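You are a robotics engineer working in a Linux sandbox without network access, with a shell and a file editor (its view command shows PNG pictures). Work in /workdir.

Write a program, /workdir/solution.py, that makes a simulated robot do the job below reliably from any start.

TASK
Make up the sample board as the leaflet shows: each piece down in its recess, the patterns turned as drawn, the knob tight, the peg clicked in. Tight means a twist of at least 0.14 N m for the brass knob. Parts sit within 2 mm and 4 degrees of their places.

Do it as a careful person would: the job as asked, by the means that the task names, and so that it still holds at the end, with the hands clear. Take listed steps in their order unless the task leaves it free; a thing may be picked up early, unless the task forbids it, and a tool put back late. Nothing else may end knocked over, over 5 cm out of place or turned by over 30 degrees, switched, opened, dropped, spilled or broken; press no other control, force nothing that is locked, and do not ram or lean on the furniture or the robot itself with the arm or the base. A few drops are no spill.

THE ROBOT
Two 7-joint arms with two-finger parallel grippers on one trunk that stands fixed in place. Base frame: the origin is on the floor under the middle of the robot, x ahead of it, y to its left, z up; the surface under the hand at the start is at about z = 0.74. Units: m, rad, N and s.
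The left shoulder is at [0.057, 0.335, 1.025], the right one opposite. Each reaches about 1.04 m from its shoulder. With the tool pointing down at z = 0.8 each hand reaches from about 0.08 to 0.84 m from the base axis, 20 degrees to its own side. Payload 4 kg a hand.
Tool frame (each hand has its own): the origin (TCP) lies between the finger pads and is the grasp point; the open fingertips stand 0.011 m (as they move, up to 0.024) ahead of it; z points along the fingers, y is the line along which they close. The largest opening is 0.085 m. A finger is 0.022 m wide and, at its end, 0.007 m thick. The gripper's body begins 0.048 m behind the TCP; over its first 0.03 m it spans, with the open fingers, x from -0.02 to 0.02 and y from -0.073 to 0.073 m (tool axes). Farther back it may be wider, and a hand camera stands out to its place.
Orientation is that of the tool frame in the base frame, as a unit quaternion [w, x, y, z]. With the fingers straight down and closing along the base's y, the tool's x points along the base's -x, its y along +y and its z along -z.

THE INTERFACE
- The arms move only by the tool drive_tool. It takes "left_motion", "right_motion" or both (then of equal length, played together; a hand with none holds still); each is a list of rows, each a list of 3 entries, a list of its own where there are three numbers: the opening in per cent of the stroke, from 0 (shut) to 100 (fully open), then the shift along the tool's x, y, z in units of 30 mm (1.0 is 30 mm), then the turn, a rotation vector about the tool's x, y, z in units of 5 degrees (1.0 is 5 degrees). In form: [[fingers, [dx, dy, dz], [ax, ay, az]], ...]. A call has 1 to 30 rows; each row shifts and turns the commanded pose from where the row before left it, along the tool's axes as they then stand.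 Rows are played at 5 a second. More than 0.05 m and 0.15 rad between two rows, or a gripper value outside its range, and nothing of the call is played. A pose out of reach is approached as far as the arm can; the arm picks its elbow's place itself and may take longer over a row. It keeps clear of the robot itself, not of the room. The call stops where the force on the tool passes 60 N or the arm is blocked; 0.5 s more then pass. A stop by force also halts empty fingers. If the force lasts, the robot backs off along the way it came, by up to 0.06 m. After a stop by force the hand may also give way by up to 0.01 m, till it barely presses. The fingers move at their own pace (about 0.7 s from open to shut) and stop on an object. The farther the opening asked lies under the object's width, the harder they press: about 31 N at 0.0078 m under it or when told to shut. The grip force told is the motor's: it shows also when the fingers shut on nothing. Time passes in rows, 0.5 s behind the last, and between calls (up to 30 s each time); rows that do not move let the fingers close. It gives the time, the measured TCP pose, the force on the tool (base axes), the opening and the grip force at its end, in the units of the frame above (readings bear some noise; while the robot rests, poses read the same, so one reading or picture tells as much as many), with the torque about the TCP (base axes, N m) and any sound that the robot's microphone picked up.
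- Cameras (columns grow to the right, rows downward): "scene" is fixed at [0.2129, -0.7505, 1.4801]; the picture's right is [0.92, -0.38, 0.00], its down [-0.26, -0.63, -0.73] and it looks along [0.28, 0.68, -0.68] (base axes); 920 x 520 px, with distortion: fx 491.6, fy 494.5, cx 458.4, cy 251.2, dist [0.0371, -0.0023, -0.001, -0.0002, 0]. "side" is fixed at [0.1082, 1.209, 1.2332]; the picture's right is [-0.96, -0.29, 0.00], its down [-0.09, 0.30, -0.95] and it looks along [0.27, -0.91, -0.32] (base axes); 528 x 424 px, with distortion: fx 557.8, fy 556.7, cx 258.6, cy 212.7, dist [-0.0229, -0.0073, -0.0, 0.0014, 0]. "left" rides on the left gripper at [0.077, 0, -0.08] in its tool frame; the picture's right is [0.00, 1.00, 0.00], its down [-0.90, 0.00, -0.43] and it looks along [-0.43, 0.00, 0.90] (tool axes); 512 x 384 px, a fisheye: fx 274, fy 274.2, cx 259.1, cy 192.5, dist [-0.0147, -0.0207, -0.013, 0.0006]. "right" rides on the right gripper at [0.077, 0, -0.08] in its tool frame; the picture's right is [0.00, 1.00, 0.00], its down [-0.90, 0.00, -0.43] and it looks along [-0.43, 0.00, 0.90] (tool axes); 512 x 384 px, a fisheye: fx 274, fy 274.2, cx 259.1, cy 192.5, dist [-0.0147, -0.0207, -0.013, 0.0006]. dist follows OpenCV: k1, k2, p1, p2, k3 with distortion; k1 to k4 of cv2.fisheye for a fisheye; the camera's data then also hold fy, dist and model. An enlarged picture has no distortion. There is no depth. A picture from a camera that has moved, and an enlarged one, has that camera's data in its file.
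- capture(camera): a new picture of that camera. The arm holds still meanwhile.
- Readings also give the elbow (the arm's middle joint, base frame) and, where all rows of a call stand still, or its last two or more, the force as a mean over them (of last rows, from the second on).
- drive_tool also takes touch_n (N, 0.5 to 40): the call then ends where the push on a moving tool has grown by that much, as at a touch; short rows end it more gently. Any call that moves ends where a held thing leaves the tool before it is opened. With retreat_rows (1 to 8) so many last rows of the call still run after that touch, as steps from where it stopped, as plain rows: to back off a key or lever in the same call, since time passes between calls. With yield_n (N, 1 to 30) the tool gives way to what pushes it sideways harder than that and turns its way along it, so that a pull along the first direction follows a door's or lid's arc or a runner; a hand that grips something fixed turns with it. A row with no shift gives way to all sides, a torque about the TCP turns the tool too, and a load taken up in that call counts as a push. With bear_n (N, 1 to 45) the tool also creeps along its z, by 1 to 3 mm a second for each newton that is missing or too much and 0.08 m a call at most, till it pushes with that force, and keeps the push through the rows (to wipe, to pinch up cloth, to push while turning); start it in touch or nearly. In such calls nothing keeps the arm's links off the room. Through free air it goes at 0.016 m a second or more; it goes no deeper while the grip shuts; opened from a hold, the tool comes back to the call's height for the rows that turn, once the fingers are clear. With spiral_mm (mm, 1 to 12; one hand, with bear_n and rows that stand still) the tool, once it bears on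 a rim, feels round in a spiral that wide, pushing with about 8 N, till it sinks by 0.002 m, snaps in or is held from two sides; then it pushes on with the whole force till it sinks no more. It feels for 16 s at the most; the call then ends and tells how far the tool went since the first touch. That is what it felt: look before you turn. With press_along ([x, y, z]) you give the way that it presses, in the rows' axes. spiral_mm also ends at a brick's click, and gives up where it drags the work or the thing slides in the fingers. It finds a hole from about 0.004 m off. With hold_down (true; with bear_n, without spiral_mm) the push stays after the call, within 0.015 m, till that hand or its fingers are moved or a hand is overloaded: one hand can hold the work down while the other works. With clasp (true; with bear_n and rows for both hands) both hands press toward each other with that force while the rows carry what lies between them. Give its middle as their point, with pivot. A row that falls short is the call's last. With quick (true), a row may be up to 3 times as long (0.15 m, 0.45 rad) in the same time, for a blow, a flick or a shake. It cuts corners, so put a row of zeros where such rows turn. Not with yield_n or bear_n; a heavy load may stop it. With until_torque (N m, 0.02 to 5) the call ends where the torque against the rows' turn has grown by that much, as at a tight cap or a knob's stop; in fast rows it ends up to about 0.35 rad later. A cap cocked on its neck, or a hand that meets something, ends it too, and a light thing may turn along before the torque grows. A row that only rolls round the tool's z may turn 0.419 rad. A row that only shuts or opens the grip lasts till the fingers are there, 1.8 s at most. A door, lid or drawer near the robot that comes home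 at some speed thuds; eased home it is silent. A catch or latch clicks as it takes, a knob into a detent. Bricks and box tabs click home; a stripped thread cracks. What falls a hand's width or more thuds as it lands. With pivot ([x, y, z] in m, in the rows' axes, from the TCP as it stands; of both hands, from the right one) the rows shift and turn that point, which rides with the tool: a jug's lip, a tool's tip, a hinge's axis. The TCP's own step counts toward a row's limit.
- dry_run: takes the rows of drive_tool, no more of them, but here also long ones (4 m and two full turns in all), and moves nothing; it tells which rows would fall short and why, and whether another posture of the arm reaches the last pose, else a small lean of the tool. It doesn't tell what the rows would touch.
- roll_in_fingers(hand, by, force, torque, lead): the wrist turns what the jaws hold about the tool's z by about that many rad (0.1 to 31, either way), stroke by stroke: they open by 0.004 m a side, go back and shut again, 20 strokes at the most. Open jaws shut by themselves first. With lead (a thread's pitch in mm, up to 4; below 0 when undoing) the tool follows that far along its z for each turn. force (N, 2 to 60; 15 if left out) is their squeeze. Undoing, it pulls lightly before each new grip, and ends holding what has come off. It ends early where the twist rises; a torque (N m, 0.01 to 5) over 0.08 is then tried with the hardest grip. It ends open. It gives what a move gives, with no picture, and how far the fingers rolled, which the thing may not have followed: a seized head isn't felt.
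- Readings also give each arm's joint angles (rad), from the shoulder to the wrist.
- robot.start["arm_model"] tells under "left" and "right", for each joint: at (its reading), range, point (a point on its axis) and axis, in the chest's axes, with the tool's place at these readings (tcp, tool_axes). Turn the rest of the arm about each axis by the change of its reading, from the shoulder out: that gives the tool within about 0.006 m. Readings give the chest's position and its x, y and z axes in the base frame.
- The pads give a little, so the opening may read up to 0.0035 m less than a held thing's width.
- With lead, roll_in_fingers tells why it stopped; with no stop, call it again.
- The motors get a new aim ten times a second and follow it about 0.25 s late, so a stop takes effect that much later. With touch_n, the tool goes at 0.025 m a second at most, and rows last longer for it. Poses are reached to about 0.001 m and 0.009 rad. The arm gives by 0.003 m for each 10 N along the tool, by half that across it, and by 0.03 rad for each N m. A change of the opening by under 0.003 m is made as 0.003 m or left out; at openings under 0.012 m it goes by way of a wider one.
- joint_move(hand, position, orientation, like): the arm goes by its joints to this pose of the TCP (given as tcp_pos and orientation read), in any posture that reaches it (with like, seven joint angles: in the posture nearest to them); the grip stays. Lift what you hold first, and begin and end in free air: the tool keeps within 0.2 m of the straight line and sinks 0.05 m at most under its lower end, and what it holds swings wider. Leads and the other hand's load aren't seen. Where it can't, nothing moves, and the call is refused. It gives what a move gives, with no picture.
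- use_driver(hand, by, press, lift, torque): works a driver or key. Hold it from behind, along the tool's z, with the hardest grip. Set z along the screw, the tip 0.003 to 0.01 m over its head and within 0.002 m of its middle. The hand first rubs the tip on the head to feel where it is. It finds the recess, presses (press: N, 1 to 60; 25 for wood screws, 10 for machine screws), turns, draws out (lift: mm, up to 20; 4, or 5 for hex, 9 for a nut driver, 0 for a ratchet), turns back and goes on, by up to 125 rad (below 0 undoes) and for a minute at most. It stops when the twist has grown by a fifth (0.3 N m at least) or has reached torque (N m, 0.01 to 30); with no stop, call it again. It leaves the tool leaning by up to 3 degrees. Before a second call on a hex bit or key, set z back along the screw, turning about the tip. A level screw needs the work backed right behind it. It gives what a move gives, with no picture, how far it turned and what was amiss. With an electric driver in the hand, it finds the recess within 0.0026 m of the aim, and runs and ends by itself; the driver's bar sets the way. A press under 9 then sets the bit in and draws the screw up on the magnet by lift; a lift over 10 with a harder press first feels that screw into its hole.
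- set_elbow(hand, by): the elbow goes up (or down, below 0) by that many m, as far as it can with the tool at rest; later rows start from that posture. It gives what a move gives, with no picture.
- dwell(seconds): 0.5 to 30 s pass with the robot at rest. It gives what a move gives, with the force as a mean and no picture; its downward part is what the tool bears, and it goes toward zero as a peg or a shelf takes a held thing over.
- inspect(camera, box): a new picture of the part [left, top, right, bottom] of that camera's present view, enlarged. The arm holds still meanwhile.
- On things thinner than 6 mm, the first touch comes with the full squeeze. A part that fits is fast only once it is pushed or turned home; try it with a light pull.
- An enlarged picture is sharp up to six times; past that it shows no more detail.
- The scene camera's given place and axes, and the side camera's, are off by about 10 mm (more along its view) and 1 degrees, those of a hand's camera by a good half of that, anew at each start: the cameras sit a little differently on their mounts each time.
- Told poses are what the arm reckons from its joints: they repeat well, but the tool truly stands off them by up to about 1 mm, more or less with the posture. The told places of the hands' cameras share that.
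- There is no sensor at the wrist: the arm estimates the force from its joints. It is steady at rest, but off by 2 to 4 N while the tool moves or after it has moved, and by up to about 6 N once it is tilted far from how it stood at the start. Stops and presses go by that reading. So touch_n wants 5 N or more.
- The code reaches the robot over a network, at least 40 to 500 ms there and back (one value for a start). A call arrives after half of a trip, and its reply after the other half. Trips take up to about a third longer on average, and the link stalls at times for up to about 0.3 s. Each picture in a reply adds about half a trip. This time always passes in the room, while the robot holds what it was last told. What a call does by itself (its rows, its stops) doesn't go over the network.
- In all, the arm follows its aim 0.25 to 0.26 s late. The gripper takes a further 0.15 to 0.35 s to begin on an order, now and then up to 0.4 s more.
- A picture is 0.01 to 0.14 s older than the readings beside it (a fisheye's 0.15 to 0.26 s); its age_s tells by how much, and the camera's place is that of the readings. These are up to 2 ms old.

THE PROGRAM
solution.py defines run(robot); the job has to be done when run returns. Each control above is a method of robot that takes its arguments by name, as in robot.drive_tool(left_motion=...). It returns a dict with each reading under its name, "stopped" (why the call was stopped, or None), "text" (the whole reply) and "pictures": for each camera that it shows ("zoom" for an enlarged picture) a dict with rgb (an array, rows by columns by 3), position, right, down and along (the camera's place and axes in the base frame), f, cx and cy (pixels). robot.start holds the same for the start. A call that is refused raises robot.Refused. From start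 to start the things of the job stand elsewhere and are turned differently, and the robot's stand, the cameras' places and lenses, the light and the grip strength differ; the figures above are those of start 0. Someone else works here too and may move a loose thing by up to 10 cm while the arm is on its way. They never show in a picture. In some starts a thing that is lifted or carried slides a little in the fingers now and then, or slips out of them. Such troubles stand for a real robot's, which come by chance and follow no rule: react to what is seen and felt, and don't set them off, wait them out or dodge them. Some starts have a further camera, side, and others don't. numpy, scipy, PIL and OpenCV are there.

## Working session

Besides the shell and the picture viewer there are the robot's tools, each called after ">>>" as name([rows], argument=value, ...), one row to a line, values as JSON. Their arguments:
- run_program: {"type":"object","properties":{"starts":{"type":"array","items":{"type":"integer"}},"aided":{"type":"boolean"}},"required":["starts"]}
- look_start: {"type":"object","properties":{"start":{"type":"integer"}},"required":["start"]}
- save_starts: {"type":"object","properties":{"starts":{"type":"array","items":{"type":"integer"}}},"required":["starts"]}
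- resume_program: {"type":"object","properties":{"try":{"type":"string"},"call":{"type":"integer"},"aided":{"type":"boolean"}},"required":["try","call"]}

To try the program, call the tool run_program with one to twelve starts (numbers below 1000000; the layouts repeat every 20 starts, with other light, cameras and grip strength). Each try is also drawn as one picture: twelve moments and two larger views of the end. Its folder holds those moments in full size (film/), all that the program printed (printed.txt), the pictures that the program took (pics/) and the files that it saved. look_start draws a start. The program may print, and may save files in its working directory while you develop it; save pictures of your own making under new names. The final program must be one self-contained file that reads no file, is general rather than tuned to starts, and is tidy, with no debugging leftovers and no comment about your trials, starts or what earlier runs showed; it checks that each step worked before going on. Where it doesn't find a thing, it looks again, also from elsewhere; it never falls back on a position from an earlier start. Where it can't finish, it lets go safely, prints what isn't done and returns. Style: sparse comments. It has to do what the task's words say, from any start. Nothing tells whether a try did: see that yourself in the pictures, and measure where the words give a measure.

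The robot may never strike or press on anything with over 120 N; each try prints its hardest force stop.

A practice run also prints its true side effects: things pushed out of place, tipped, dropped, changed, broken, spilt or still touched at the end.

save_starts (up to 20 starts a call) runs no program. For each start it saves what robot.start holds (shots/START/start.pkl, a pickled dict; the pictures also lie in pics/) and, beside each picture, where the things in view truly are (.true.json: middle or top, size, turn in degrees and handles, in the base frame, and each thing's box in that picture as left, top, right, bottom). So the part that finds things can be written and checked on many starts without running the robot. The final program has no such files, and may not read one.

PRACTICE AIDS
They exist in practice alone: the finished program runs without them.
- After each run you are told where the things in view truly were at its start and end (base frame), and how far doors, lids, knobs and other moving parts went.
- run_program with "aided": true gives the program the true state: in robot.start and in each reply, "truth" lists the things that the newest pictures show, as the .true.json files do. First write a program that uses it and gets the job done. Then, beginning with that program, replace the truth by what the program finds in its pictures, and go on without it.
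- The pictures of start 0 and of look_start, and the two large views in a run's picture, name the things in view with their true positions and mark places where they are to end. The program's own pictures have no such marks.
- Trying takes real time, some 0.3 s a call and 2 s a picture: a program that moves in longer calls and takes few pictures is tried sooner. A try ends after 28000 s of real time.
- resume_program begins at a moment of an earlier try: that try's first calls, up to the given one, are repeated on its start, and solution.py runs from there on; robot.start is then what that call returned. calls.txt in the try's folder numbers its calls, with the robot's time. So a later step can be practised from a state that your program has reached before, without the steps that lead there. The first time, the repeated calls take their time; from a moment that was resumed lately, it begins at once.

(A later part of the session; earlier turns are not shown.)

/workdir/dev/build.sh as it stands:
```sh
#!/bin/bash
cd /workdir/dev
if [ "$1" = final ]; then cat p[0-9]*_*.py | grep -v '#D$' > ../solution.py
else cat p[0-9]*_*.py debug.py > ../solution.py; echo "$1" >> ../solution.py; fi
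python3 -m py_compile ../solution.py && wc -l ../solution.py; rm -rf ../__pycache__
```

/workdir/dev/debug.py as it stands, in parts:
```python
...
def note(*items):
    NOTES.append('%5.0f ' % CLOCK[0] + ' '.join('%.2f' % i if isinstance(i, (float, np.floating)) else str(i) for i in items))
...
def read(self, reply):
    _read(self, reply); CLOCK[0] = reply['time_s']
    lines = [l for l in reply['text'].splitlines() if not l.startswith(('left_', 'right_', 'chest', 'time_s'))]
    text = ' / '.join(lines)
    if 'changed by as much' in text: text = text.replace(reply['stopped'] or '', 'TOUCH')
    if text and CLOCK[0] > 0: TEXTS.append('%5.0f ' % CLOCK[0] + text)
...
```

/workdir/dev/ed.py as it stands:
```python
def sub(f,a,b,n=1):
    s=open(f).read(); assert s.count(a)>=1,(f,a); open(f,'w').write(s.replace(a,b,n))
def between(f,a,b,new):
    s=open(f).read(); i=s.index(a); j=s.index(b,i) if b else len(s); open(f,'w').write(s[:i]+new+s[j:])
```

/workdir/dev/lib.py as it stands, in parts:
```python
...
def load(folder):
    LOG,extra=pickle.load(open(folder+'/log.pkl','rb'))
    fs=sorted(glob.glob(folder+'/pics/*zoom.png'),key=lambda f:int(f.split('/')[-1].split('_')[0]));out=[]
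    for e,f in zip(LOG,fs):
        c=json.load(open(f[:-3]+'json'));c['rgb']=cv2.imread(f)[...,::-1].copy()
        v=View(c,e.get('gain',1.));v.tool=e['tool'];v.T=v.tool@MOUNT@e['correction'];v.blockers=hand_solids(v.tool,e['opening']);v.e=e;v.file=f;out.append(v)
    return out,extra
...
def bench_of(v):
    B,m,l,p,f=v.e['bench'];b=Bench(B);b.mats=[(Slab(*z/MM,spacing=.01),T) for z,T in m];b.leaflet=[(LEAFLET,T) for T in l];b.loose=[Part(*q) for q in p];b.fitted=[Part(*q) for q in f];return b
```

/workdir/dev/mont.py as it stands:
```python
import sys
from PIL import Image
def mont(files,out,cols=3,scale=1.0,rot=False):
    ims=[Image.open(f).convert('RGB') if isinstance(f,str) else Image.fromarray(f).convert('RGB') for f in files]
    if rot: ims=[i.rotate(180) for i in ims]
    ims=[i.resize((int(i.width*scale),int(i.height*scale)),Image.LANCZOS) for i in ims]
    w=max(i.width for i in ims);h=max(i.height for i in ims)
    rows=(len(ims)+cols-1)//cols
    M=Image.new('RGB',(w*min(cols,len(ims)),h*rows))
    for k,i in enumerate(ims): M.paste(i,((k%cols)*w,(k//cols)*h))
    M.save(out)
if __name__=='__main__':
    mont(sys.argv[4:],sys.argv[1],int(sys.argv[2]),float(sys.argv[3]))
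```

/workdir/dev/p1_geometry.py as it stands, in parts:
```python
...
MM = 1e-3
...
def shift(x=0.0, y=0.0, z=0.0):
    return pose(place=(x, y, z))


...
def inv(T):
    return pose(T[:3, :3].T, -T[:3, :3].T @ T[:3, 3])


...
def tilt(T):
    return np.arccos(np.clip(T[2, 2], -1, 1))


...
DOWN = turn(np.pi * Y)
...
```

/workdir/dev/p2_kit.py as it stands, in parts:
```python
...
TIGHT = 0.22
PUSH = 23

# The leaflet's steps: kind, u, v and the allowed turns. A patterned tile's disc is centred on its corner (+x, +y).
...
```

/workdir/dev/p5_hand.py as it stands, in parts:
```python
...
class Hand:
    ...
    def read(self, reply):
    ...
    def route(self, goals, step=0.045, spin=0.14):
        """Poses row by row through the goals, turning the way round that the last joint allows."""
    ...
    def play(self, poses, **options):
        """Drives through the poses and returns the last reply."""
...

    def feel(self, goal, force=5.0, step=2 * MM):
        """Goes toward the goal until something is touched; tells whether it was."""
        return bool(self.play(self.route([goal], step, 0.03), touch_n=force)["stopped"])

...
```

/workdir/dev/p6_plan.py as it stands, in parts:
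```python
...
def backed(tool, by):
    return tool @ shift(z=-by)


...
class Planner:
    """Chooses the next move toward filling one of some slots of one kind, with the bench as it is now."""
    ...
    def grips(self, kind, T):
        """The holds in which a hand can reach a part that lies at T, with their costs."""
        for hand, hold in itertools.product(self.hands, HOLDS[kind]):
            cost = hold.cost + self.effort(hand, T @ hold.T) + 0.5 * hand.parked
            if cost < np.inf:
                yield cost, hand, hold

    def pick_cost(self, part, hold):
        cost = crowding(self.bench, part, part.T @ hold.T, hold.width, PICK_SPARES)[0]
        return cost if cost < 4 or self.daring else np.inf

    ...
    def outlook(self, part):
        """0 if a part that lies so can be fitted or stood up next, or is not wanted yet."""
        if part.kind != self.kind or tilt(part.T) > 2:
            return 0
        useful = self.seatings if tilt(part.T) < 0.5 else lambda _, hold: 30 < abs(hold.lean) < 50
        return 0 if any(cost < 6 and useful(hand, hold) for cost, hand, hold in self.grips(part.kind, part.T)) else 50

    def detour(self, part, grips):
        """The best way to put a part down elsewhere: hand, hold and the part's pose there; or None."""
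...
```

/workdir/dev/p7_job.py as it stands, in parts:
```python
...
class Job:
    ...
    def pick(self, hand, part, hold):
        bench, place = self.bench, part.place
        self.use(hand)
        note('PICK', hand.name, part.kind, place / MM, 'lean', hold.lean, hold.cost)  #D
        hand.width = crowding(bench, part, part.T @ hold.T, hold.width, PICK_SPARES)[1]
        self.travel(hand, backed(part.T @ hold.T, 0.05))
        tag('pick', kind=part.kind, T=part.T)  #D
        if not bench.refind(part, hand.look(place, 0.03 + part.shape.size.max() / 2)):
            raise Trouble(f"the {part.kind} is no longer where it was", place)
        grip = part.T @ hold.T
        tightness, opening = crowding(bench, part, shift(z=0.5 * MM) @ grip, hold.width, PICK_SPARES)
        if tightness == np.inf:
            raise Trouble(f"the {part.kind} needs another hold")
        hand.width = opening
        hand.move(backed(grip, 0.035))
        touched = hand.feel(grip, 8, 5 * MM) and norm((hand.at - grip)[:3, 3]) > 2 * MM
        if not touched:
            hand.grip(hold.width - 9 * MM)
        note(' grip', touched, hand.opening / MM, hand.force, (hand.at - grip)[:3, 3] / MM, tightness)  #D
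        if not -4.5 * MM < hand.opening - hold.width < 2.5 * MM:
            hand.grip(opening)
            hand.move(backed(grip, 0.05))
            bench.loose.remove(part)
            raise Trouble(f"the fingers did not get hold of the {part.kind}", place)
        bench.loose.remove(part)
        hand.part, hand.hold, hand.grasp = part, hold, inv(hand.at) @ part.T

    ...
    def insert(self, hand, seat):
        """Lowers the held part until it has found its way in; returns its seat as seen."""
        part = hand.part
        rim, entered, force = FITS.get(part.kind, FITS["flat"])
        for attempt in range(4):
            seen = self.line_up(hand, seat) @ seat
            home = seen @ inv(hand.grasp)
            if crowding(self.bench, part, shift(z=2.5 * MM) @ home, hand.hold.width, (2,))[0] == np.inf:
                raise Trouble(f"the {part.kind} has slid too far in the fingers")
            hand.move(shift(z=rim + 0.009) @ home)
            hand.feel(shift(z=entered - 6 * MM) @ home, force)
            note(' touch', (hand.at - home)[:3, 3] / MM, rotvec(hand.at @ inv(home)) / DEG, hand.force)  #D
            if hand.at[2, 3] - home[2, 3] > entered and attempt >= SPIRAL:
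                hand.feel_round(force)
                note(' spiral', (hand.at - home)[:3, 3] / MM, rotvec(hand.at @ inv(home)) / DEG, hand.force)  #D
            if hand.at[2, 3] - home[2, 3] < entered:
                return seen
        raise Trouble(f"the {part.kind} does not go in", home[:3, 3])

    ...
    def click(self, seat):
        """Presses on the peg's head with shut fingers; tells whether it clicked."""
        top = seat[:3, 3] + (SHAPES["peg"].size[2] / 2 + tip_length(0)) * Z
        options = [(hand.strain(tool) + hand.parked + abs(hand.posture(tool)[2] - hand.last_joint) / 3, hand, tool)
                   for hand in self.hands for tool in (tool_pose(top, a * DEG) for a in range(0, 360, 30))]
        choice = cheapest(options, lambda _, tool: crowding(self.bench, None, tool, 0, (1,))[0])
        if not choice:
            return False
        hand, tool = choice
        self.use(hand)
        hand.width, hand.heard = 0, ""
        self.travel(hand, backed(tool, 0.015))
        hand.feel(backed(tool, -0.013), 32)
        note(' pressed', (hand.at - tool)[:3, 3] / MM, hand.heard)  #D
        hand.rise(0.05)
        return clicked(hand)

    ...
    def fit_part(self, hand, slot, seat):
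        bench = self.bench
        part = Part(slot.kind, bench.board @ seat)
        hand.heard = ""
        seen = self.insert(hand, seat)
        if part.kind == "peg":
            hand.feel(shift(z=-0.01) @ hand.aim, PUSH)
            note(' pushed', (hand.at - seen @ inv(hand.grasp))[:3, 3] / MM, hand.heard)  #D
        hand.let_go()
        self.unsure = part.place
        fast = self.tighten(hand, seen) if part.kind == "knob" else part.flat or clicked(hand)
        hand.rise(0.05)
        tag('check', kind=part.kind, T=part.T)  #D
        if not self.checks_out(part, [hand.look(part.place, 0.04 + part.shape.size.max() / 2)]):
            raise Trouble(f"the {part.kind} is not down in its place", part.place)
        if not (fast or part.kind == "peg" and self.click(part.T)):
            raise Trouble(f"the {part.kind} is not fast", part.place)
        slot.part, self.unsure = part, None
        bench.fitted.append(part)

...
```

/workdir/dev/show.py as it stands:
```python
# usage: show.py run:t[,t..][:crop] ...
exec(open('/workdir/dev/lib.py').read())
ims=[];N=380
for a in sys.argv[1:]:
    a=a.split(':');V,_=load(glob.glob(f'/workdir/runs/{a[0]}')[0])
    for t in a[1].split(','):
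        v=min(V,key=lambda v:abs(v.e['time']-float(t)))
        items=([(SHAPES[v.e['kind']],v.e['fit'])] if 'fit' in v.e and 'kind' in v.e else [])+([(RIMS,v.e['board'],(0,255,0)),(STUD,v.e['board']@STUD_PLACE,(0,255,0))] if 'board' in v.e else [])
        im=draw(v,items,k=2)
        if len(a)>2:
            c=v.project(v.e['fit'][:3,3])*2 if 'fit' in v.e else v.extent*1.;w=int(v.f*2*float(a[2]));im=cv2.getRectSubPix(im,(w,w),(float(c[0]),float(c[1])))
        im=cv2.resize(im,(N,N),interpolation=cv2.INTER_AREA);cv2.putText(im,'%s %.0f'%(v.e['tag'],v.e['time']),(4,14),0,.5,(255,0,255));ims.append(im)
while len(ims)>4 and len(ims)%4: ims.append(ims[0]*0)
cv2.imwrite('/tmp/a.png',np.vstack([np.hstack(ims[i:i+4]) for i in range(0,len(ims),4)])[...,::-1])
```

```bash
cd /workdir/runs; grep -v found 011_start7/notes.txt | cut -c1-150 ; grep -v TOUCH 011_start7/texts.txt | cut -c1-400 | head
```

```text
    5 seek 0.84 [ 39.3 -65.5  -0.4]
   13 reconcile 0.27 [537.3 -60.1 759. ] [ 3.9  1.9 -1.7  7.2  2.3  7.3]
   23 reconcile 0.62 [537.5 -60.3 758.9] [ 3.7  1.7 -1.7  7.5  1.8  8.9]
   52 reconcile 0.24 [537.8 -60.3 758.9] [ 3.8  7.4 -7.5 -4.4 -4.4  6.2]
   60 reconcile 0.41 [538.  -60.3 758.8] [ 4.   7.3 -7.4 -4.1 -4.9  6.6]
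   77   leads knob [(array([ 636.7, -223.5,  754.4]), 68, 0.58), (array([681. , 402.2, 760.1]), 33, 0.27), (array([ 653.5, -685. ,  759. ]), 125, 0.17
  103   locate knob 0.84 [ 637.2 -224.1  754.4] 67.41 [ 0.4 -0.5  0. ]
  103   leads peg [(array([681. , 399.1, 758.9]), 1, 0.55), (array([437.4, -39.2, 768.9]), 120, 0.31), (array([660. , -44.3, 777.8]), 148, 0.24), (arr
  117   locate peg 0.80 [680.2 399.1 759.6] 0.26 [-0.7 -0.1  0.7]
  117 missing []
  117 PICK left trim [642.7 252.  754.2] lean 0 0.00
  121  refind 0.87 [0.  0.6 0.3] 0.48 0.12
  127  grip False 12.10 [0.7 0.3 1.1] [ 0.1 -0.2 -0.1] 0.00
  130  held 0.93 [0.5 0.1 2.1] [-0.   0.1 -0. ]
  130  board 0.91 [-0.8 -0.  -0. ] [0.  0.3 1.1]
  134  touch [ 0.1  0.5 -2.3] [0.  0.1 0.1] [-0.8  0.1  0.4]
  136  board 0.83 [-0.7  0.   0. ] [-0.3  0.8  1.7]
  136  seated 0.86 [ 0.  -0.1 -2.8] 1.00 2.20 True
  143  board 0.90 [-0.9 -0.1 -0.1] [0.5 1.2 0.7]
  143  board 0.95 [-0.5  0.3  0. ] [1.6 0.1 0.5]
  143  seated 0.81 [ 0.5  0.6 -0.9] -0.08 3.57 True
  146 seek 0.77 [-0.7 -0.2  0.9]
  151  board 0.74 [-0.7 -0.3  0.7] [-0.1  0.5  0.7]
  151  board 0.88 [-0.3  0.1 -0.1] [1.2 0.7 2.5]
  151  board 0.95 [-0.5 -0.1  0. ] [-0.7 -0.3  2.5]
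  151  seated 0.82 [ 0.6  0.6 -1. ] -0.24 6.07 True
  156 PICK right knob [ 637.2 -224.1  754.4] lean -60 0
  160  refind 0.77 [-0.2  0.4 -0.1] 67.41 67.92
  166  grip False 31.20 [-1.  -0.2 -0.3] [ 0.   0.1 -0.1] 1.20
  166 SET DOWN knob [606.8 290.1 764.8] 90.00
  172  held 0.85 [ 0.3  0.1 -1.3] [-2.2 -1.4 -1.7]
  176  touch [0.6 0.  1.3]
  189   locate knob 0.79 [606.3 291.4 765.1] 90.07 [-0.5  1.3  0.3]
  189 PICK left knob [606.3 291.4 765.1] lean 45 0
  197  refind 0.86 [-1.  -0.6 -0.1] 90.07 89.99
  203  grip False 31.60 [ 0.8 -3.6 -2.7] [ 0.2  0.6 -0.2] 0.00
  203 SET DOWN knob [483.7 173.3 764.1] 0.00
  208  held 0.79 [-4.  -0.   7.4] [ 0.9  1.  -1.1]
  213  touch [-0.4 -0.6 -6.8]
  222   locate knob 0.90 [483.5 170.4 764.5] 0.28 [-0.2 -2.9  0.4]
  226 PICK right knob [483.5 170.4 764.5] lean 0 0
  231  refind 0.86 [0.7 0.4 0.4] 0.28 0.42
  237  grip False 31.60 [0.6 1.  0.4] [ 0.7 -0.1  0.8] 0.00
  240  held 0.90 [-0.4  0.4  0.6] [0.8 0.4 0. ]
  240  board 0.98 [ 0.3 -0.4  0.1] [-0.1 -0.1  0.6]
  240  landmark 0.73 [-0.  -0.1 -0. ]
  244  touch [-0.1  0.2  6.3] [ 0.1 -0.1 -0. ] [-0.6  0.2  0. ]
  246  screw 0.90 [-0.1  0.3  6.2] 0.14 False
  298  screw 0.89 [-0.3  0.6  4.3] 0.36 False
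  352  screw 0.91 [-0.3  0.9  2.6] 0.36 False
  416  screw 0.88 [-0.3  0.5  0.6] 0.34 True
  417  board 0.94 [-0.1  0.4  0.1] [ 0.1  0.1 -1.1]
  417  seated 0.88 [ 0.3 -0.2  0.6] 0.76 0.49 True
  421 PICK left peg [680.2 399.1 759.6] lean -15 1.50
  425  refind 0.73 [-0.5  0.4 -0.2] 0.26 0.44
  431  grip False 23.80 [-0.3 -0.5 -0.1] [-0.3 -0.2 -0.1] 0.00
  435  held 0.75 [-0.6  0.   0.6] [-0.1  0.3  0.7]
  435  board 0.95 [-0.5  0.3  0. ] [-0.2  0.   1.1]
  435  landmark 0.95 [ 0. -0. -0.]
  439  touch [ 0.  -0.   1.4] [-0.   0.1 -0.2] [ 0.  -0.6  1.3]
  441  pushed [ 0.1 -0.1  1.1] 
  444   short left [-1.4  0.7 -9.9] [ 0.1  0.5 -0.2] None [ 0.8  1.1  0.5  0.7 -0.6  1.2 -2.6] [ 69.5 111.  274.3 -10.9]
  446  board 0.98 [-0.2  0.5  0.1] [-0.4 -0.1  1.7]
  446  seated 0.72 [ 0.2 -0.6  1.4] 1.52 0.62 True
  459  pressed [-0.5  1.7  0. ] snap
  463 seek 0.76 [0.1 0.7 1.2]
  469  board 0.76 [0.  0.7 1. ] [ 0.5  0.3 -0.9]
  469  board 0.92 [-0.   0.4  0.2] [ 0.8 -0.5 -0.8]
  469  board 0.92 [-0.8  0.7 -0. ] [ 1.5  0.2 -0.8]
  469  seated 0.84 [ 0.1  0.5 -1.2] -0.78 0.99 True
  469  board 0.76 [0.  0.7 1. ] [ 0.5  0.3 -0.9]
  469  board 0.92 [-0.   0.4  0.2] [ 0.8 -0.5 -0.8]
  469  board 0.91 [-0.8  0.7 -0. ] [ 1.5  0.2 -0.8]
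  469  seated 0.56 [ 0.4 -0.6 -2.4] -2.01 1.57 True
  475  board 0.95 [-0.1  0.2 -0. ] [ 0.1 -0.1 -0.3]
  475  board 0.95 [-0.2  0.4  0. ] [ 0.3 -0.   0.5]
  475  seated 0.89 [ 0.2 -0.1  0.6] 0.66 0.07 True
  475  board 0.76 [0.  0.7 1. ] [ 0.5  0.3 -0.9]
  475  board 0.92 [-0.   0.4  0.2] [ 0.8 -0.5 -0.8]
  475  board 0.91 [-0.8  0.7 -0. ] [ 1.6  0.3 -0.8]
  475  seated 0.53 [-0.1 -0.4 -0.7] -0.33 1.68 True
    3 right joints allow a turn about the tool's z of: [5.411, -1.92]
    5 left joints allow a turn about the tool's z of: [0.873, -5.934]
    8 left joints allow a turn about the tool's z of: [1.222, -5.934]
   11 left joints allow a turn about the tool's z of: [2.793, -4.538]
   13 left joints allow a turn about the tool's z of: [4.712, -3.142]
   16 left joints allow a turn about the tool's z of: [6.109, -1.745]
   21 left joints allow a turn about the tool's z of: [6.109, -1.745]
   23 left joints allow a turn about the tool's z of: [5.061, -1.047]
   29 left joints allow a turn about the tool's z of: [0.698, -5.934]
   32 left joints allow a turn about the tool's z of: [1.222, -6.283]
```

```bash
cd /workdir/runs; awk '$1>=435 && $1<=462' 011_start7/texts.txt | cut -c1-500; cat ../dev/t30.py
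```

```text
  435 left joints allow a turn about the tool's z of: [5.934, -0.524]
  437 left joints allow a turn about the tool's z of: [6.109, -0.524]
  439 left joints allow a turn about the tool's z of: [6.109, -0.524] / TOUCH
  441 left joints allow a turn about the tool's z of: [6.109, -0.524]
  443 left joints allow a turn about the tool's z of: [6.109, -0.524]
  444 left joints allow a turn about the tool's z of: [6.109, -0.524]
  446 left joints allow a turn about the tool's z of: [6.109, -0.524]
  451 left joints allow a turn about the tool's z of: [5.585, -1.745]
  455 right joints allow a turn about the tool's z of: [2.793, -4.363]
  459 right joints allow a turn about the tool's z of: [2.793, -4.363] / heard: snap
  460 right joints allow a turn about the tool's z of: [2.793, -4.363]
exec(open('lib.py').read())
class R: pass
for s in map(int,sys.argv[1:]):
    b=bench(s); r=R(); r.start=pickle.load(open(f'/workdir/shots/{s}/start.pkl','rb'))
    job=Job(r); out=[]; t0=time.time()
    for step in job.steps:
        for kind,slots in itertools.groupby(step,key=lambda s:s.kind):
            slots=list(slots);n=0
            while (empty:=[q for q in slots if not q.part]) and n<5:
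                P=Planner(b,job.hands,empty);t=time.time()
                if c:=P.direct():
                    hand,part,hold,slot,seat=c
                    pc=P.pick_cost(part,hold);st=max(hand.strain(part.T@hold.T),hand.strain(b.board@seat@hold.T))
                    if pc>1.3 or st>1.2 or abs(hold.lean)>10: out.append('%s:%s l%d c%.1f s%.1f'%(kind,hand.name[0],hold.lean,pc,st))
                    b.loose.remove(part);part.T=b.board@seat;b.fitted.append(part);slot.part=part;n=0
                elif c:=P.preparation():
                    part,hand,hold,T=c;n+=1
                    out.append('[%s/%s %s l%d c%.1f t%d>%d %.0fs]'%(kind,part.kind,hand.name[0],hold.lean,P.pick_cost(part,hold),tilt(part.T)/DEG,round(tilt(T)/DEG),time.time()-t));part.T=T
                else: out.append('NO '+kind);break
                for h in job.hands: h.parked=h is not hand
    print(s,'%.0fs'%(time.time()-t0),'; '.join(out),flush=True)
```

```bash
cd /workdir/dev; export OMP_NUM_THREADS=1 OPENBLAS_NUM_THREADS=1; cat > t36.py <<'E'
exec(open('lib.py').read())
class R: pass
V,_=load('/workdir/runs/011_start13');v=min(V,key=lambda v:abs(v.e['time']-425));b=bench_of(v)
r=R(); r.start=pickle.load(open(f'/workdir/shots/13/start.pkl','rb'))
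job=Job(r);P=Planner(b,job.hands,[job.steps[2][3]],True)
part=[p for p in b.loose if p.kind=='peg'][0]
print(part.T)
for c,h,hold in sorted(P.grips('peg',part.T),key=lambda g:g[0]):
    print(round(c,2),h.name,hold.lean,hold.cost,P.pick_cost(part,hold),(part.T@hold.T)[:3,1:3].T.ravel(), P.detour(part,[(0,h,hold)]) and tilt(P.detour(part,[(0,h,hold)])[2]))
E
python3 t36.py; python3 show.py 011_start13:420,425,433
```

```text
[[ 0.05 -0.87 -0.5   0.49]
 [ 0.11  0.5  -0.86 -0.2 ]
 [ 0.99 -0.01  0.12  0.76]
 [ 0.    0.    0.    1.  ]]
0.0 right -82 0 0.0 [ 0.87 -0.5   0.01  0.02  0.01 -1.  ] 1.4311699866353502
0.0 right 82 0 0.0 [-0.87  0.5  -0.01  0.02  0.01 -1.  ] 1.4311699866353502
0.1 left 82 0 0.0 [-0.87  0.5  -0.01  0.02  0.01 -1.  ] 1.4311699866353502
0.1 left -82 0 0.0 [ 0.87 -0.5   0.01  0.02  0.01 -1.  ] 1.4311699866353502
1.0 right -82 1 0.0 [ 0.87 -0.5   0.01  0.02  0.01 -1.  ] 1.4311699866353502
1.0 right 82 1 0.0 [-0.87  0.5  -0.01  0.02  0.01 -1.  ] 1.4311699866353502
1.0 left -82 1 0.0 [ 0.87 -0.5   0.01  0.02  0.01 -1.  ] 1.4311699866353502
1.0 left 82 1 0.0 [-0.87  0.5  -0.01  0.02  0.01 -1.  ] 1.4311699866353502
1.12 right -82 0 inf [ 0.73 -0.49 -0.48 -0.4   0.27 -0.88] 1.4311699866353502
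1.12 right 82 0 inf [-0.73  0.49  0.48 -0.4   0.27 -0.88] 1.4311699866353502
1.64 right -105 1 inf [ 0.87 -0.5   0.01 -0.18 -0.33 -0.93] None
1.78 left 105 1 inf [-0.87  0.5  -0.01 -0.18 -0.33 -0.93] None
1.78 left -105 1 inf [ 0.87 -0.5   0.01 -0.18 -0.33 -0.93] None
1.86 right 105 1 inf [-0.87  0.5  -0.01 -0.18 -0.33 -0.93] None
2.36 left 82 0 inf [-0.77  0.38 -0.51  0.46 -0.22 -0.86] 1.4311699866353502
2.89 left 50 0 inf [-0.77  0.38 -0.51  0.62  0.29 -0.73] 0.0
2.91 left -82 0 inf [ 0.77 -0.38  0.51  0.46 -0.22 -0.86] 1.4311699866353502
3.06 right -50 0 inf [ 0.73 -0.49 -0.48 -0.04  0.67 -0.74] 0.0
3.06 right 50 0 inf [-0.73  0.49  0.48 -0.04  0.67 -0.74] 0.0
3.37 left -50 0 inf [ 0.77 -0.38  0.51  0.62  0.29 -0.73] 3.332000937312528e-08
3.93 right -135 0 inf [ 0.87 -0.5   0.01 -0.39 -0.69 -0.62] 3.141592653589793
4.21 right 135 0 inf [-0.87  0.5  -0.01 -0.39 -0.69 -0.62] 1.4311699866353502
4.31 left 135 0 inf [-0.87  0.5  -0.01 -0.39 -0.69 -0.62] 1.4311699866353502
4.31 left -135 0 inf [ 0.87 -0.5   0.01 -0.39 -0.69 -0.62] 3.141592653589793
4.36 right -40 0 inf [ 0.73 -0.49 -0.48  0.08  0.76 -0.65] 0.0
4.36 right 40 0 inf [-0.73  0.49  0.48  0.08  0.76 -0.65] 0.0
4.81 left 40 0 inf [-0.77  0.38 -0.51  0.63  0.43 -0.64] 0.0
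5.02 left -40 0 inf [ 0.77 -0.38  0.51  0.63  0.43 -0.64] 3.332000937312528e-08
7.89 left 50 5 inf [-0.77  0.38 -0.51  0.62  0.29 -0.73] 0.0
8.05 right -50 5 inf [ 0.73 -0.49 -0.48 -0.04  0.67 -0.74] 0.0
8.05 right 50 5 inf [-0.73  0.49  0.48 -0.04  0.67 -0.74] 0.0
8.36 left -50 5 inf [ 0.77 -0.38  0.51  0.62  0.29 -0.73] 3.332000937312528e-08
9.34 right -40 5 inf [ 0.73 -0.49 -0.48  0.08  0.76 -0.65] 0.0
9.34 right 40 5 inf [-0.73  0.49  0.48  0.08  0.76 -0.65] 0.0
9.82 left 40 5 inf [-0.77  0.38 -0.51  0.63  0.43 -0.64] 0.0
10.03 left -40 5 inf [ 0.77 -0.38  0.51  0.63  0.43 -0.64] 3.332000937312528e-08
```

View /tmp/a.png

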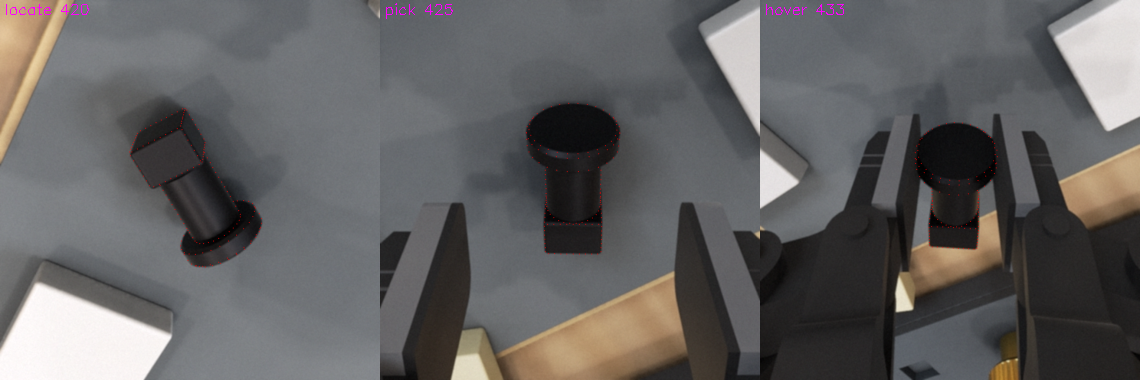

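```bash
cd /workdir/dev; export OMP_NUM_THREADS=1 OPENBLAS_NUM_THREADS=1; python3 - <<'E'
from ed import *
f='p6_plan.py'
sub(f,'''        return 0 if any(cost < 6 and useful(hand, hold) for cost, hand, hold in self.grips(part.kind, part.T)) else 50
''','''        holds = [hold for cost, hand, hold in self.grips(part.kind, part.T)
                 if cost < 6 and abs((part.T @ hold.T)[2, 1]) < 0.1 and useful(hand, hold)]
        return 0 if any(self.pick_cost(part, hold) < 2 for hold in holds) else 50
''')
sub('p2_kit.py','PUSH = 23\n','')
f='p5_hand.py'
sub(f,'''    def feel(self, goal, force=5.0, step=2 * MM):
        """Goes toward the goal until something is touched; tells whether it was."""
        return bool(self.play(self.route([goal], step, 0.03), touch_n=force)["stopped"])''','''    def feel(self, *goals, force=5.0, step=2 * MM):
        """Goes through the goals until something is touched; tells whether it was."""
        return bool(self.play(self.route(goals, step, 0.03), touch_n=force)["stopped"])''')
f='p7_job.py'
sub(f,'hand.feel(grip, 8, 5 * MM)','hand.feel(grip, force=8, step=5 * MM)')
sub(f,'hand.feel(shift(z=entered - 6 * MM) @ home, force)','hand.feel(shift(z=entered - 9 * MM) @ home, force=force)')
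sub(f,'''        hand.feel(backed(tool, -0.013), 32)
''','''        hand.feel(backed(tool, -0.014), backed(tool, 0.01), force=30)
''')
sub(f,'''        if part.kind == "peg":
            hand.feel(shift(z=-0.01) @ hand.aim, PUSH)
            note(' pushed', (hand.at - seen @ inv(hand.grasp))[:3, 3] / MM, hand.heard)  #D
''','')
sub('debug.py',"('left_', 'right_', 'chest', 'time_s')","('left_', 'right_', 'chest', 'time_s', 'left joints', 'right joints')")
E
(python3 t30.py 0 1 2 3 4 5 6 7 8 9 > /tmp/o1 &  python3 t30.py 10 11 12 13 14 15 16 17 18 19 > /tmp/o2; wait); cat /tmp/o1 /tmp/o2
```

```text
0 5s [knob/knob r l-135 c0.0 t178>90 0s]; [knob/knob l l-45 c0.0 t90>0 1s]
1 4s yellow:l l0 c0.0 s1.2
2 4s 
3 6s [knob/knob r l-135 c0.0 t178>90 0s]; [knob/knob l l-45 c0.0 t90>0 0s]; [peg/peg l l0 c0.0 t1>0 1s]; peg:r l-15 c0.0 s0.9
4 6s [peg/peg r l-40 c0.0 t52>0 2s]
5 4s peg:r l-15 c0.0 s0.1
6 4s white:l l-20 c0.0 s0.2
7 5s [knob/knob r l-85 c1.2 t78>90 0s]; [knob/knob l l-45 c0.0 t90>0 0s]; peg:l l-15 c0.0 s0.4
8 4s [knob/knob r l35 c0.0 t62>0 0s]
9 5s patterned:r l-10 c3.3 s0.0; peg:l l-15 c0.0 s0.5
10 4s peg:l l-15 c0.0 s0.0
11 5s wood:r l20 c0.0 s0.1; [peg/peg l l82 c0.0 t78>82 0s]; [peg/peg r l50 c0.0 t82>0 1s]
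12 4s peg:l l-15 c0.0 s0.1
13 4s peg:l l-15 c0.0 s0.1
14 5s 
15 4s peg:l l-15 c0.0 s0.1
16 4s [orange/orange l l33 c0.0 t20>0 0s]; marble:r l-20 c0.0 s0.8; peg:l l-15 c0.0 s0.2
17 5s [knob/knob r l-135 c0.0 t178>90 0s]; [knob/knob l l-45 c0.0 t90>0 0s]
18 5s [knob/knob r l-135 c0.0 t179>90 0s]; [knob/knob l l-45 c0.0 t90>0 1s]
19 5s white:l l-10 c0.0 s1.3; cream:r l-20 c0.0 s0.7; [peg/peg r l-50 c0.0 t82>0 1s]
```

```bash
cd /workdir/dev; ./build.sh ""; cat > sum.sh <<'E'
#!/bin/bash
# summary of notes of the runs given by a glob
for d in /workdir/runs/$1; do echo "== $(basename $d): $(tail -n 2 $d/printed.txt | tr '\n' ' ') touches $(grep -c ' touch .*\] \[' $d/notes.txt) seeks $(grep -c seek $d/notes.txt) seated $(grep -c seated $d/notes.txt)"
grep -E "TROUBLE|short|spiral|SET DOWN|pressed|missing \['" $d/notes.txt | cut -c1-${2:-130}; done
E
chmod +x sum.sh
```

```text
1642 ../solution.py
```

>>> run_program(starts=[33,23,28,31,36,39], aided=true)

```text
start 33: the program ran to its end; ended at 789 s after 386 calls; force stops 0; side effects: none; picture: runs/012_start33/film.png
truly, at the start (base frame, m): sample board middle [0.488, 0.04, 0.755], turned -90.0 degrees; white tile middle [0.447, 0.426, 0.755], turned 153.0 degrees; white tile middle [0.388, -0.296, 0.755], turned 104.0 degrees; white tile middle [0.312, 0.25, 0.752], turned -140.0 degrees; white tile middle [0.365, -0.412, 0.755], turned 160.0 degrees; white tile middle [0.538, 0.3, 0.755], turned 31.0 degrees; white tile middle [0.419, -0.197, 0.755], turned -87.0 degrees; white tile middle [0.422, 0.259, 0.755], turned -170.0 degrees; white tile middle [0.427, -0.367, 0.755], turned -87.0 degrees; brass trim middle [0.533, 0.361, 0.755], turned -173.0 degrees; patterned tile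 middle [0.356, 0.328, 0.755], turned 70.0 degrees; patterned tile middle [0.344, -0.2, 0.755], turned -87.0 degrees; patterned tile middle [0.527, 0.225, 0.755], turned -80.0 degrees; patterned tile middle [0.58, -0.232, 0.755], turned 96.0 degrees; cream paint sample middle [0.583, -0.148, 0.755], turned -18.0 degrees; yellow paint sample middle [0.386, 0.503, 0.751], turned -8.0 degrees
truly, at the end (base frame, m): sample board middle [0.487, 0.04, 0.755], turned -90.0 degrees; white tile middle [0.439, 0.145, 0.76], turned 91.0 degrees; white tile middle [0.44, 0.094, 0.76], turned 90.0 degrees; white tile middle [0.439, -0.006, 0.76], turned -180.0 degrees; white tile middle [0.377, 0.143, 0.76], turned -90.0 degrees; white tile middle [0.378, 0.094, 0.76], turned 0.0 degrees; white tile middle [0.378, -0.006, 0.76], turned -180.0 degrees; white tile middle [0.377, 0.044, 0.76], turned -180.0 degrees; white tile middle [0.439, 0.044, 0.76], turned 0.0 degrees; brass trim middle [0.484, 0.07, 0.76], turned 90.0 degrees; patterned tile middle [0.529, 0.045, 0.76], turned 90.0 degrees; patterned tile middle [0.529, 0.144, 0.76], turned 0.0 degrees; patterned tile middle [0.529, 0.095, 0.76], turned -90.0 degrees; patterned tile middle [0.529, -0.006, 0.76], turned -180.0 degrees; cream paint sample middle [0.59, 0.137, 0.76], turned 91.0 degrees; yellow paint sample middle [0.59, 0.07, 0.76], turned -90.0 degrees
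Setback: the white has slid too far in the fingers
Setback: the white slipped out of the fingers
Setback: the white slipped out of the fingers
Setback: the patterned slipped out of the fingers
Setback: the board was not found
Setback: the patterned slipped out of the fingers
Setback: the board was not found
Setback: the board was not found
Setback: the board was not found
Not done: marble, wood, knob, peg.
sim 789 cpu 70

start 23: the program ran to its end; ended at 764 s after 389 calls; force stops 0; side effects: none; picture: runs/012_start23/film.png
truly, at the start (base frame, m): sample board middle [0.58, -0.06, 0.755], turned -83.0 degrees; white tile middle [0.44, 0.359, 0.755], turned -37.0 degrees; white tile middle [0.485, -0.523, 0.752], turned 107.0 degrees; white tile middle [0.419, 0.198, 0.753], turned 99.0 degrees; white tile middle [0.42, -0.425, 0.753], turned -134.0 degrees; white tile middle [0.607, 0.234, 0.755], turned 73.0 degrees; white tile middle [0.609, -0.392, 0.755], turned 14.0 degrees; white tile middle [0.552, 0.372, 0.755], turned -38.0 degrees; white tile middle [0.568, -0.511, 0.754], turned -161.0 degrees; brass trim middle [0.693, 0.253, 0.755], turned -90.0 degrees; patterned tile middle [0.701, 0.398, 0.753], turned -64.0 degrees; patterned tile middle [0.515, -0.309, 0.755], turned 79.0 degrees; patterned tile middle [0.543, 0.168, 0.755], turned -90.0 degrees; patterned tile middle [0.543, -0.373, 0.755], turned -90.0 degrees; cream paint sample middle [0.616, -0.317, 0.755], turned -172.0 degrees; yellow paint sample middle [0.648, 0.147, 0.755], turned -90.0 degrees
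truly, at the end (base frame, m): sample board middle [0.579, -0.06, 0.755], turned -83.0 degrees; white tile middle [0.519, 0.038, 0.76], turned -84.0 degrees; white tile middle [0.469, -0.069, 0.76], turned -173.0 degrees; white tile middle [0.537, -0.111, 0.76], turned 6.0 degrees; white tile middle [0.525, -0.011, 0.76], turned 7.0 degrees; white tile middle [0.463, -0.02, 0.76], turned 7.0 degrees; white tile middle [0.475, -0.119, 0.76], turned 7.0 degrees; white tile middle [0.458, 0.031, 0.76], turned -83.0 degrees; white tile middle [0.531, -0.061, 0.76], turned 98.0 degrees; brass trim middle [0.573, -0.031, 0.76], turned -83.0 degrees; patterned tile middle [0.608, 0.049, 0.76], turned 7.0 degrees; patterned tile middle [0.62, -0.05, 0.76], turned 98.0 degrees; patterned tile middle [0.626, -0.1, 0.76], turned -173.0 degrees; patterned tile middle [0.615, -0.001, 0.76], turned -83.0 degrees; cream paint sample middle [0.67, 0.049, 0.76], turned -83.0 degrees; yellow paint sample middle [0.677, -0.018, 0.76], turned -83.0 degrees
Setback: the trim is not down in its place
Setback: the white slipped out of the fingers
Setback: the white has slid too far in the fingers
Setback: the board was not found
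Setback: the board was not found
Setback: the board was not found
Not done: marble, wood, knob, peg.
sim 764 cpu 70

start 28: the program ran to its end; ended at 1929 s after 997 calls; force stops 0; side effects: none; picture: runs/012_start28/film.png
truly, at the start (base frame, m): sample board middle [0.435, -0.015, 0.755], turned -88.0 degrees; white tile middle [0.318, 0.388, 0.755], turned -90.0 degrees; white tile middle [0.271, -0.359, 0.755], turned -77.0 degrees; white tile middle [0.291, 0.453, 0.752], turned -21.0 degrees; white tile middle [0.289, -0.457, 0.755], turned -114.0 degrees; white tile middle [0.393, 0.303, 0.755], turned -90.0 degrees; white tile middle [0.364, -0.262, 0.755], turned 3.0 degrees; white tile middle [0.292, 0.182, 0.755], turned 50.0 degrees; white tile middle [0.387, -0.431, 0.755], turned -87.0 degrees; brass trim middle [0.543, 0.303, 0.755], turned -90.0 degrees; patterned tile middle [0.318, 0.303, 0.755], turned -90.0 degrees; patterned tile middle [0.298, -0.28, 0.755], turned -13.0 degrees; patterned tile middle [0.393, 0.218, 0.755], turned -90.0 degrees; patterned tile middle [0.383, -0.346, 0.755], turned -87.0 degrees; cream paint sample middle [0.546, -0.231, 0.755], turned 37.0 degrees; yellow paint sample middle [0.458, 0.184, 0.755], turned 94.0 degrees
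truly, at the end (base frame, m): sample board middle [0.435, -0.015, 0.755], turned -88.0 degrees; white tile middle [0.321, 0.086, 0.76], turned -177.0 degrees; white tile middle [0.387, -0.013, 0.76], turned -87.0 degrees; white tile middle [0.383, 0.088, 0.76], turned -87.0 degrees; white tile middle [0.327, -0.064, 0.76], turned 2.0 degrees; white tile middle [0.384, 0.037, 0.76], turned -87.0 degrees; white tile middle [0.323, 0.035, 0.76], turned 3.0 degrees; white tile middle [0.39, -0.062, 0.76], turned 3.0 degrees; white tile middle [0.325, -0.014, 0.76], turned 2.0 degrees; brass trim middle [0.431, 0.015, 0.76], turned -88.0 degrees; patterned tile middle [0.48, -0.058, 0.76], turned -178.0 degrees; patterned tile middle [0.473, 0.092, 0.76], turned 3.0 degrees; patterned tile middle [0.475, 0.042, 0.76], turned -88.0 degrees; patterned tile middle [0.477, -0.008, 0.76], turned 93.0 degrees; cream paint sample middle [0.534, 0.086, 0.76], turned 92.0 degrees; yellow paint sample middle [0.537, 0.019, 0.76], turned 92.0 degrees
white has left its place
Setback: the cream has left its place
Setback: the yellow has left its place
Setback: the patterned has left its place
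Setback: the patterned has left its place
Setback: the patterned has left its place
Setback: the patterned has left its place
Setback: the board was not found
Setback: the board was not found
Setback: the board was not found
Setback: the board was not found
Setback: the board was not found
Setback: the board was not found
Setback: the board was not found
Setback: the board was not found
Setback: the board was not found
Setback: the board was not found
Setback: the board was not found
Setback: the board was not found
Setback: the board was not found
Setback: the board was not found
Setback: the board was not found
Setback: the board was not found
Setback: the board was not found
Setback: the board was not found
Setback: the board was not found
Setback: the board was not found
Setback: the board was not found
Setback: the board was not found
Setback: the board was not found
Setback: the board was not found
Setback: the board was not found
Setback: the board was not found
Setback: the board was not found
Setback: the board was not found
Setback: the board was not found
Setback: the board was not found
Setback: the board was not found
Setback: the board was not found
Setback: the board was not found
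Setback: the board was not found
Setback: the board was not found
Setback: the board was not found
Setback: the board was not found
Setback: the board was not found
Setback: the board was not found
Setback: the board was not found
Setback: the board was not found
Setback: the board was not found
Setback: the board was not found
Setback: the board was not found
Setback: the board was not found
Setback: the board was not found
Setback: the board was not found
Setback: the board was not found
Setback: the board was not found
Setback: the board was not found
Setback: the board was not found
Setback: the board was not found
Setback: the board was not found
Setback: the board was not found
Setback: the board was not found
Setback: the board was not found
Setback: the board was not found
Setback: the board was not found
Setback: the board was not found
Setback: the board was not found
Setback: the board was not found
Setback: the board was not found
Setback: the board was not found
Setback: the board was not found
Not done: white, cream, yellow, patterned, patterned, patterned, patterned, marble, wood, knob, peg.
sim 1929 cpu 246

start 31: the program ran to its end; ended at 485 s after 268 calls; force stops 0; side effects: none; picture: runs/012_start31/film.png
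truly, at the start (base frame, m): sample board middle [0.566, -0.062, 0.755], turned -89.0 degrees; white tile middle [0.425, 0.397, 0.752], turned 178.0 degrees; white tile middle [0.441, -0.409, 0.755], turned -112.0 degrees; white tile middle [0.472, 0.128, 0.755], turned -42.0 degrees; white tile middle [0.47, -0.267, 0.755], turned -48.0 degrees; white tile middle [0.469, 0.232, 0.755], turned 68.0 degrees; white tile middle [0.542, -0.291, 0.755], turned -90.0 degrees; white tile middle [0.552, 0.324, 0.755], turned -47.0 degrees; white tile middle [0.427, -0.522, 0.753], turned -63.0 degrees; brass trim middle [0.693, 0.253, 0.755], turned -90.0 degrees; patterned tile middle [0.651, 0.272, 0.755], turned 93.0 degrees; patterned tile middle [0.682, -0.256, 0.755], turned -158.0 degrees; patterned tile middle [0.563, 0.236, 0.755], turned -29.0 degrees; patterned tile middle [0.619, -0.522, 0.752], turned -69.0 degrees; cream paint sample middle [0.617, -0.29, 0.755], turned -90.0 degrees; yellow paint sample middle [0.618, 0.149, 0.755], turned -104.0 degrees
truly, at the end (base frame, m): sample board middle [0.565, -0.061, 0.755], turned -89.0 degrees; white tile middle [0.516, -0.007, 0.76], turned 90.0 degrees; white tile middle [0.518, -0.107, 0.76], turned -89.0 degrees; white tile middle [0.454, -0.008, 0.76], turned 91.0 degrees; white tile middle [0.454, -0.058, 0.76], turned 1.0 degrees; white tile middle [0.516, 0.043, 0.76], turned 91.0 degrees; white tile middle [0.455, -0.107, 0.76], turned -90.0 degrees; white tile middle [0.454, 0.043, 0.76], turned -90.0 degrees; white tile middle [0.517, -0.057, 0.76], turned 1.0 degrees; brass trim middle [0.562, -0.032, 0.76], turned -89.0 degrees; patterned tile middle [0.651, 0.272, 0.755], turned 93.0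 degrees; patterned tile middle [0.682, -0.256, 0.755], turned -158.0 degrees; patterned tile middle [0.563, 0.236, 0.755], turned -29.0 degrees; patterned tile middle [0.619, -0.522, 0.752], turned -69.0 degrees; cream paint sample middle [0.617, -0.29, 0.755], turned -90.0 degrees; yellow paint sample middle [0.618, 0.149, 0.755], turned -104.0 degrees
Setback: -3 is not a number from 0 to 384
Setback: the trim cannot be taken hold of
Setback: the trim cannot be taken hold of
Setback: the trim cannot be taken hold of
Setback: the trim cannot be taken hold of
Setback: the trim cannot be taken hold of
Setback: the trim cannot be taken hold of
Setback: the trim cannot be taken hold of
Setback: the white has slid too far in the fingers
Setback: the white has slid too far in the fingers
Not done: trim, cream, yellow, orange, patterned, patterned, patterned, patterned, marble, wood, knob, peg.
sim 484 cpu 78

start 36: the program ran to its end; ended at 667 s after 337 calls; force stops 0; side effects: none; picture: runs/012_start36/film.png
truly, at the start (base frame, m): sample board middle [0.616, 0.05, 0.755], turned -93.0 degrees; white tile middle [0.483, 0.432, 0.755], turned 79.0 degrees; white tile middle [0.517, -0.297, 0.755], turned 112.0 degrees; white tile middle [0.477, 0.274, 0.754], turned 129.0 degrees; white tile middle [0.503, -0.211, 0.755], turned -85.0 degrees; white tile middle [0.6, 0.388, 0.755], turned 172.0 degrees; white tile middle [0.737, -0.264, 0.755], turned 176.0 degrees; white tile middle [0.591, 0.494, 0.755], turned -154.0 degrees; white tile middle [0.613, -0.401, 0.755], turned 138.0 degrees; brass trim middle [0.754, 0.44, 0.755], turned 160.0 degrees; patterned tile middle [0.519, 0.362, 0.755], turned -88.0 degrees; patterned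 tile middle [0.464, -0.145, 0.755], turned -21.0 degrees; patterned tile middle [0.597, 0.28, 0.755], turned -88.0 degrees; patterned tile middle [0.643, -0.326, 0.755], turned -76.0 degrees; cream paint sample middle [0.62, -0.166, 0.755], turned 38.0 degrees; yellow paint sample middle [0.658, 0.307, 0.755], turned -86.0 degrees
truly, at the end (base frame, m): sample board middle [0.615, 0.049, 0.755], turned -93.0 degrees; white tile middle [0.505, 0.061, 0.76], turned -3.0 degrees; white tile middle [0.57, 0.107, 0.76], turned 178.0 degrees; white tile middle [0.573, 0.156, 0.76], turned 87.0 degrees; white tile middle [0.564, 0.007, 0.76], turned -93.0 degrees; white tile middle [0.508, 0.11, 0.76], turned 177.0 degrees; white tile middle [0.567, 0.056, 0.76], turned 177.0 degrees; white tile middle [0.511, 0.16, 0.76], turned 87.0 degrees; white tile middle [0.503, 0.01, 0.76], turned 177.0 degrees; brass trim middle [0.614, 0.079, 0.76], turned 87.0 degrees; patterned tile middle [0.519, 0.362, 0.755], turned -88.0 degrees; patterned tile middle [0.464, -0.145, 0.755], turned -21.0 degrees; patterned tile middle [0.597, 0.28, 0.755], turned -88.0 degrees; patterned tile middle [0.643, -0.326, 0.755], turned -76.0 degrees; cream paint sample middle [0.62, -0.166, 0.755], turned 38.0 degrees; yellow paint sample middle [0.658, 0.307, 0.755], turned -86.0 degrees
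Setback: the white slipped out of the fingers
Setback: the fingers did not get hold of the white
Setback: the white has slid too far in the fingers
Setback: the trim has left its place
Setback: the trim is not down in its place
Setback: the trim cannot be taken hold of
Setback: the trim needs another hold
Setback: the trim cannot be taken hold of
Setback: the trim cannot be taken hold of
Setback: the trim cannot be taken hold of
Setback: the trim cannot be taken hold of
Setback: the trim cannot be taken hold of
Not done: trim, cream, yellow, orange, patterned, patterned, patterned, patterned, marble, wood, knob, peg.
sim 667 cpu 93

start 39: the program ran to its end; ended at 693 s after 334 calls; force stops 0; side effects: none; picture: runs/012_start39/film.png
truly, at the start (base frame, m): sample board middle [0.588, -0.01, 0.755], turned -90.0 degrees; white tile middle [0.414, 0.392, 0.752], turned -37.0 degrees; white tile middle [0.447, -0.313, 0.755], turned -115.0 degrees; white tile middle [0.447, 0.243, 0.755], turned -91.0 degrees; white tile middle [0.722, -0.463, 0.752], turned -134.0 degrees; white tile middle [0.706, 0.165, 0.754], turned 89.0 degrees; white tile middle [0.526, -0.212, 0.755], turned 88.0 degrees; white tile middle [0.491, 0.38, 0.755], turned 61.0 degrees; white tile middle [0.547, -0.428, 0.755], turned -69.0 degrees; brass trim middle [0.739, 0.358, 0.754], turned 121.0 degrees; patterned tile middle [0.468, 0.303, 0.755], turned -90.0 degrees; patterned tile middle [0.708, -0.349, 0.755], turned -16.0 degrees; patterned tile middle [0.527, 0.236, 0.755], turned 92.0 degrees; patterned tile middle [0.45, -0.229, 0.755], turned 3.0 degrees; cream paint sample middle [0.418, -0.43, 0.753], turned -13.0 degrees; yellow paint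 sample middle [0.619, 0.204, 0.755], turned 37.0 degrees
truly, at the end (base frame, m): sample board middle [0.588, -0.01, 0.755], turned -90.0 degrees; white tile middle [0.54, 0.044, 0.76], turned -90.0 degrees; white tile middle [0.54, -0.055, 0.76], turned -90.0 degrees; white tile middle [0.478, 0.045, 0.76], turned -90.0 degrees; white tile middle [0.54, -0.006, 0.76], turned -90.0 degrees; white tile middle [0.54, 0.095, 0.76], turned 90.0 degrees; white tile middle [0.478, -0.056, 0.76], turned 90.0 degrees; white tile middle [0.478, 0.094, 0.76], turned 0.0 degrees; white tile middle [0.478, -0.006, 0.76], turned 0.0 degrees; brass trim middle [0.585, 0.019, 0.76], turned 90.0 degrees; patterned tile middle [0.629, 0.045, 0.76], turned -90.0 degrees; patterned tile middle [0.63, -0.055, 0.76], turned -180.0 degrees; patterned tile middle [0.631, -0.005, 0.76], turned 90.0 degrees; patterned tile middle [0.63, 0.095, 0.76], turned 0.0 degrees; cream paint sample middle [0.691, 0.087, 0.76], turned -90.0 degrees; yellow paint sample middle [0.691, 0.02, 0.76], turned 90.0 degrees
Setback: the patterned slipped out of the fingers
Setback: the board was not found
Setback: the board was not found
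Setback: the board was not found
Not done: marble, wood, knob, peg.
sim 692 cpu 57
```

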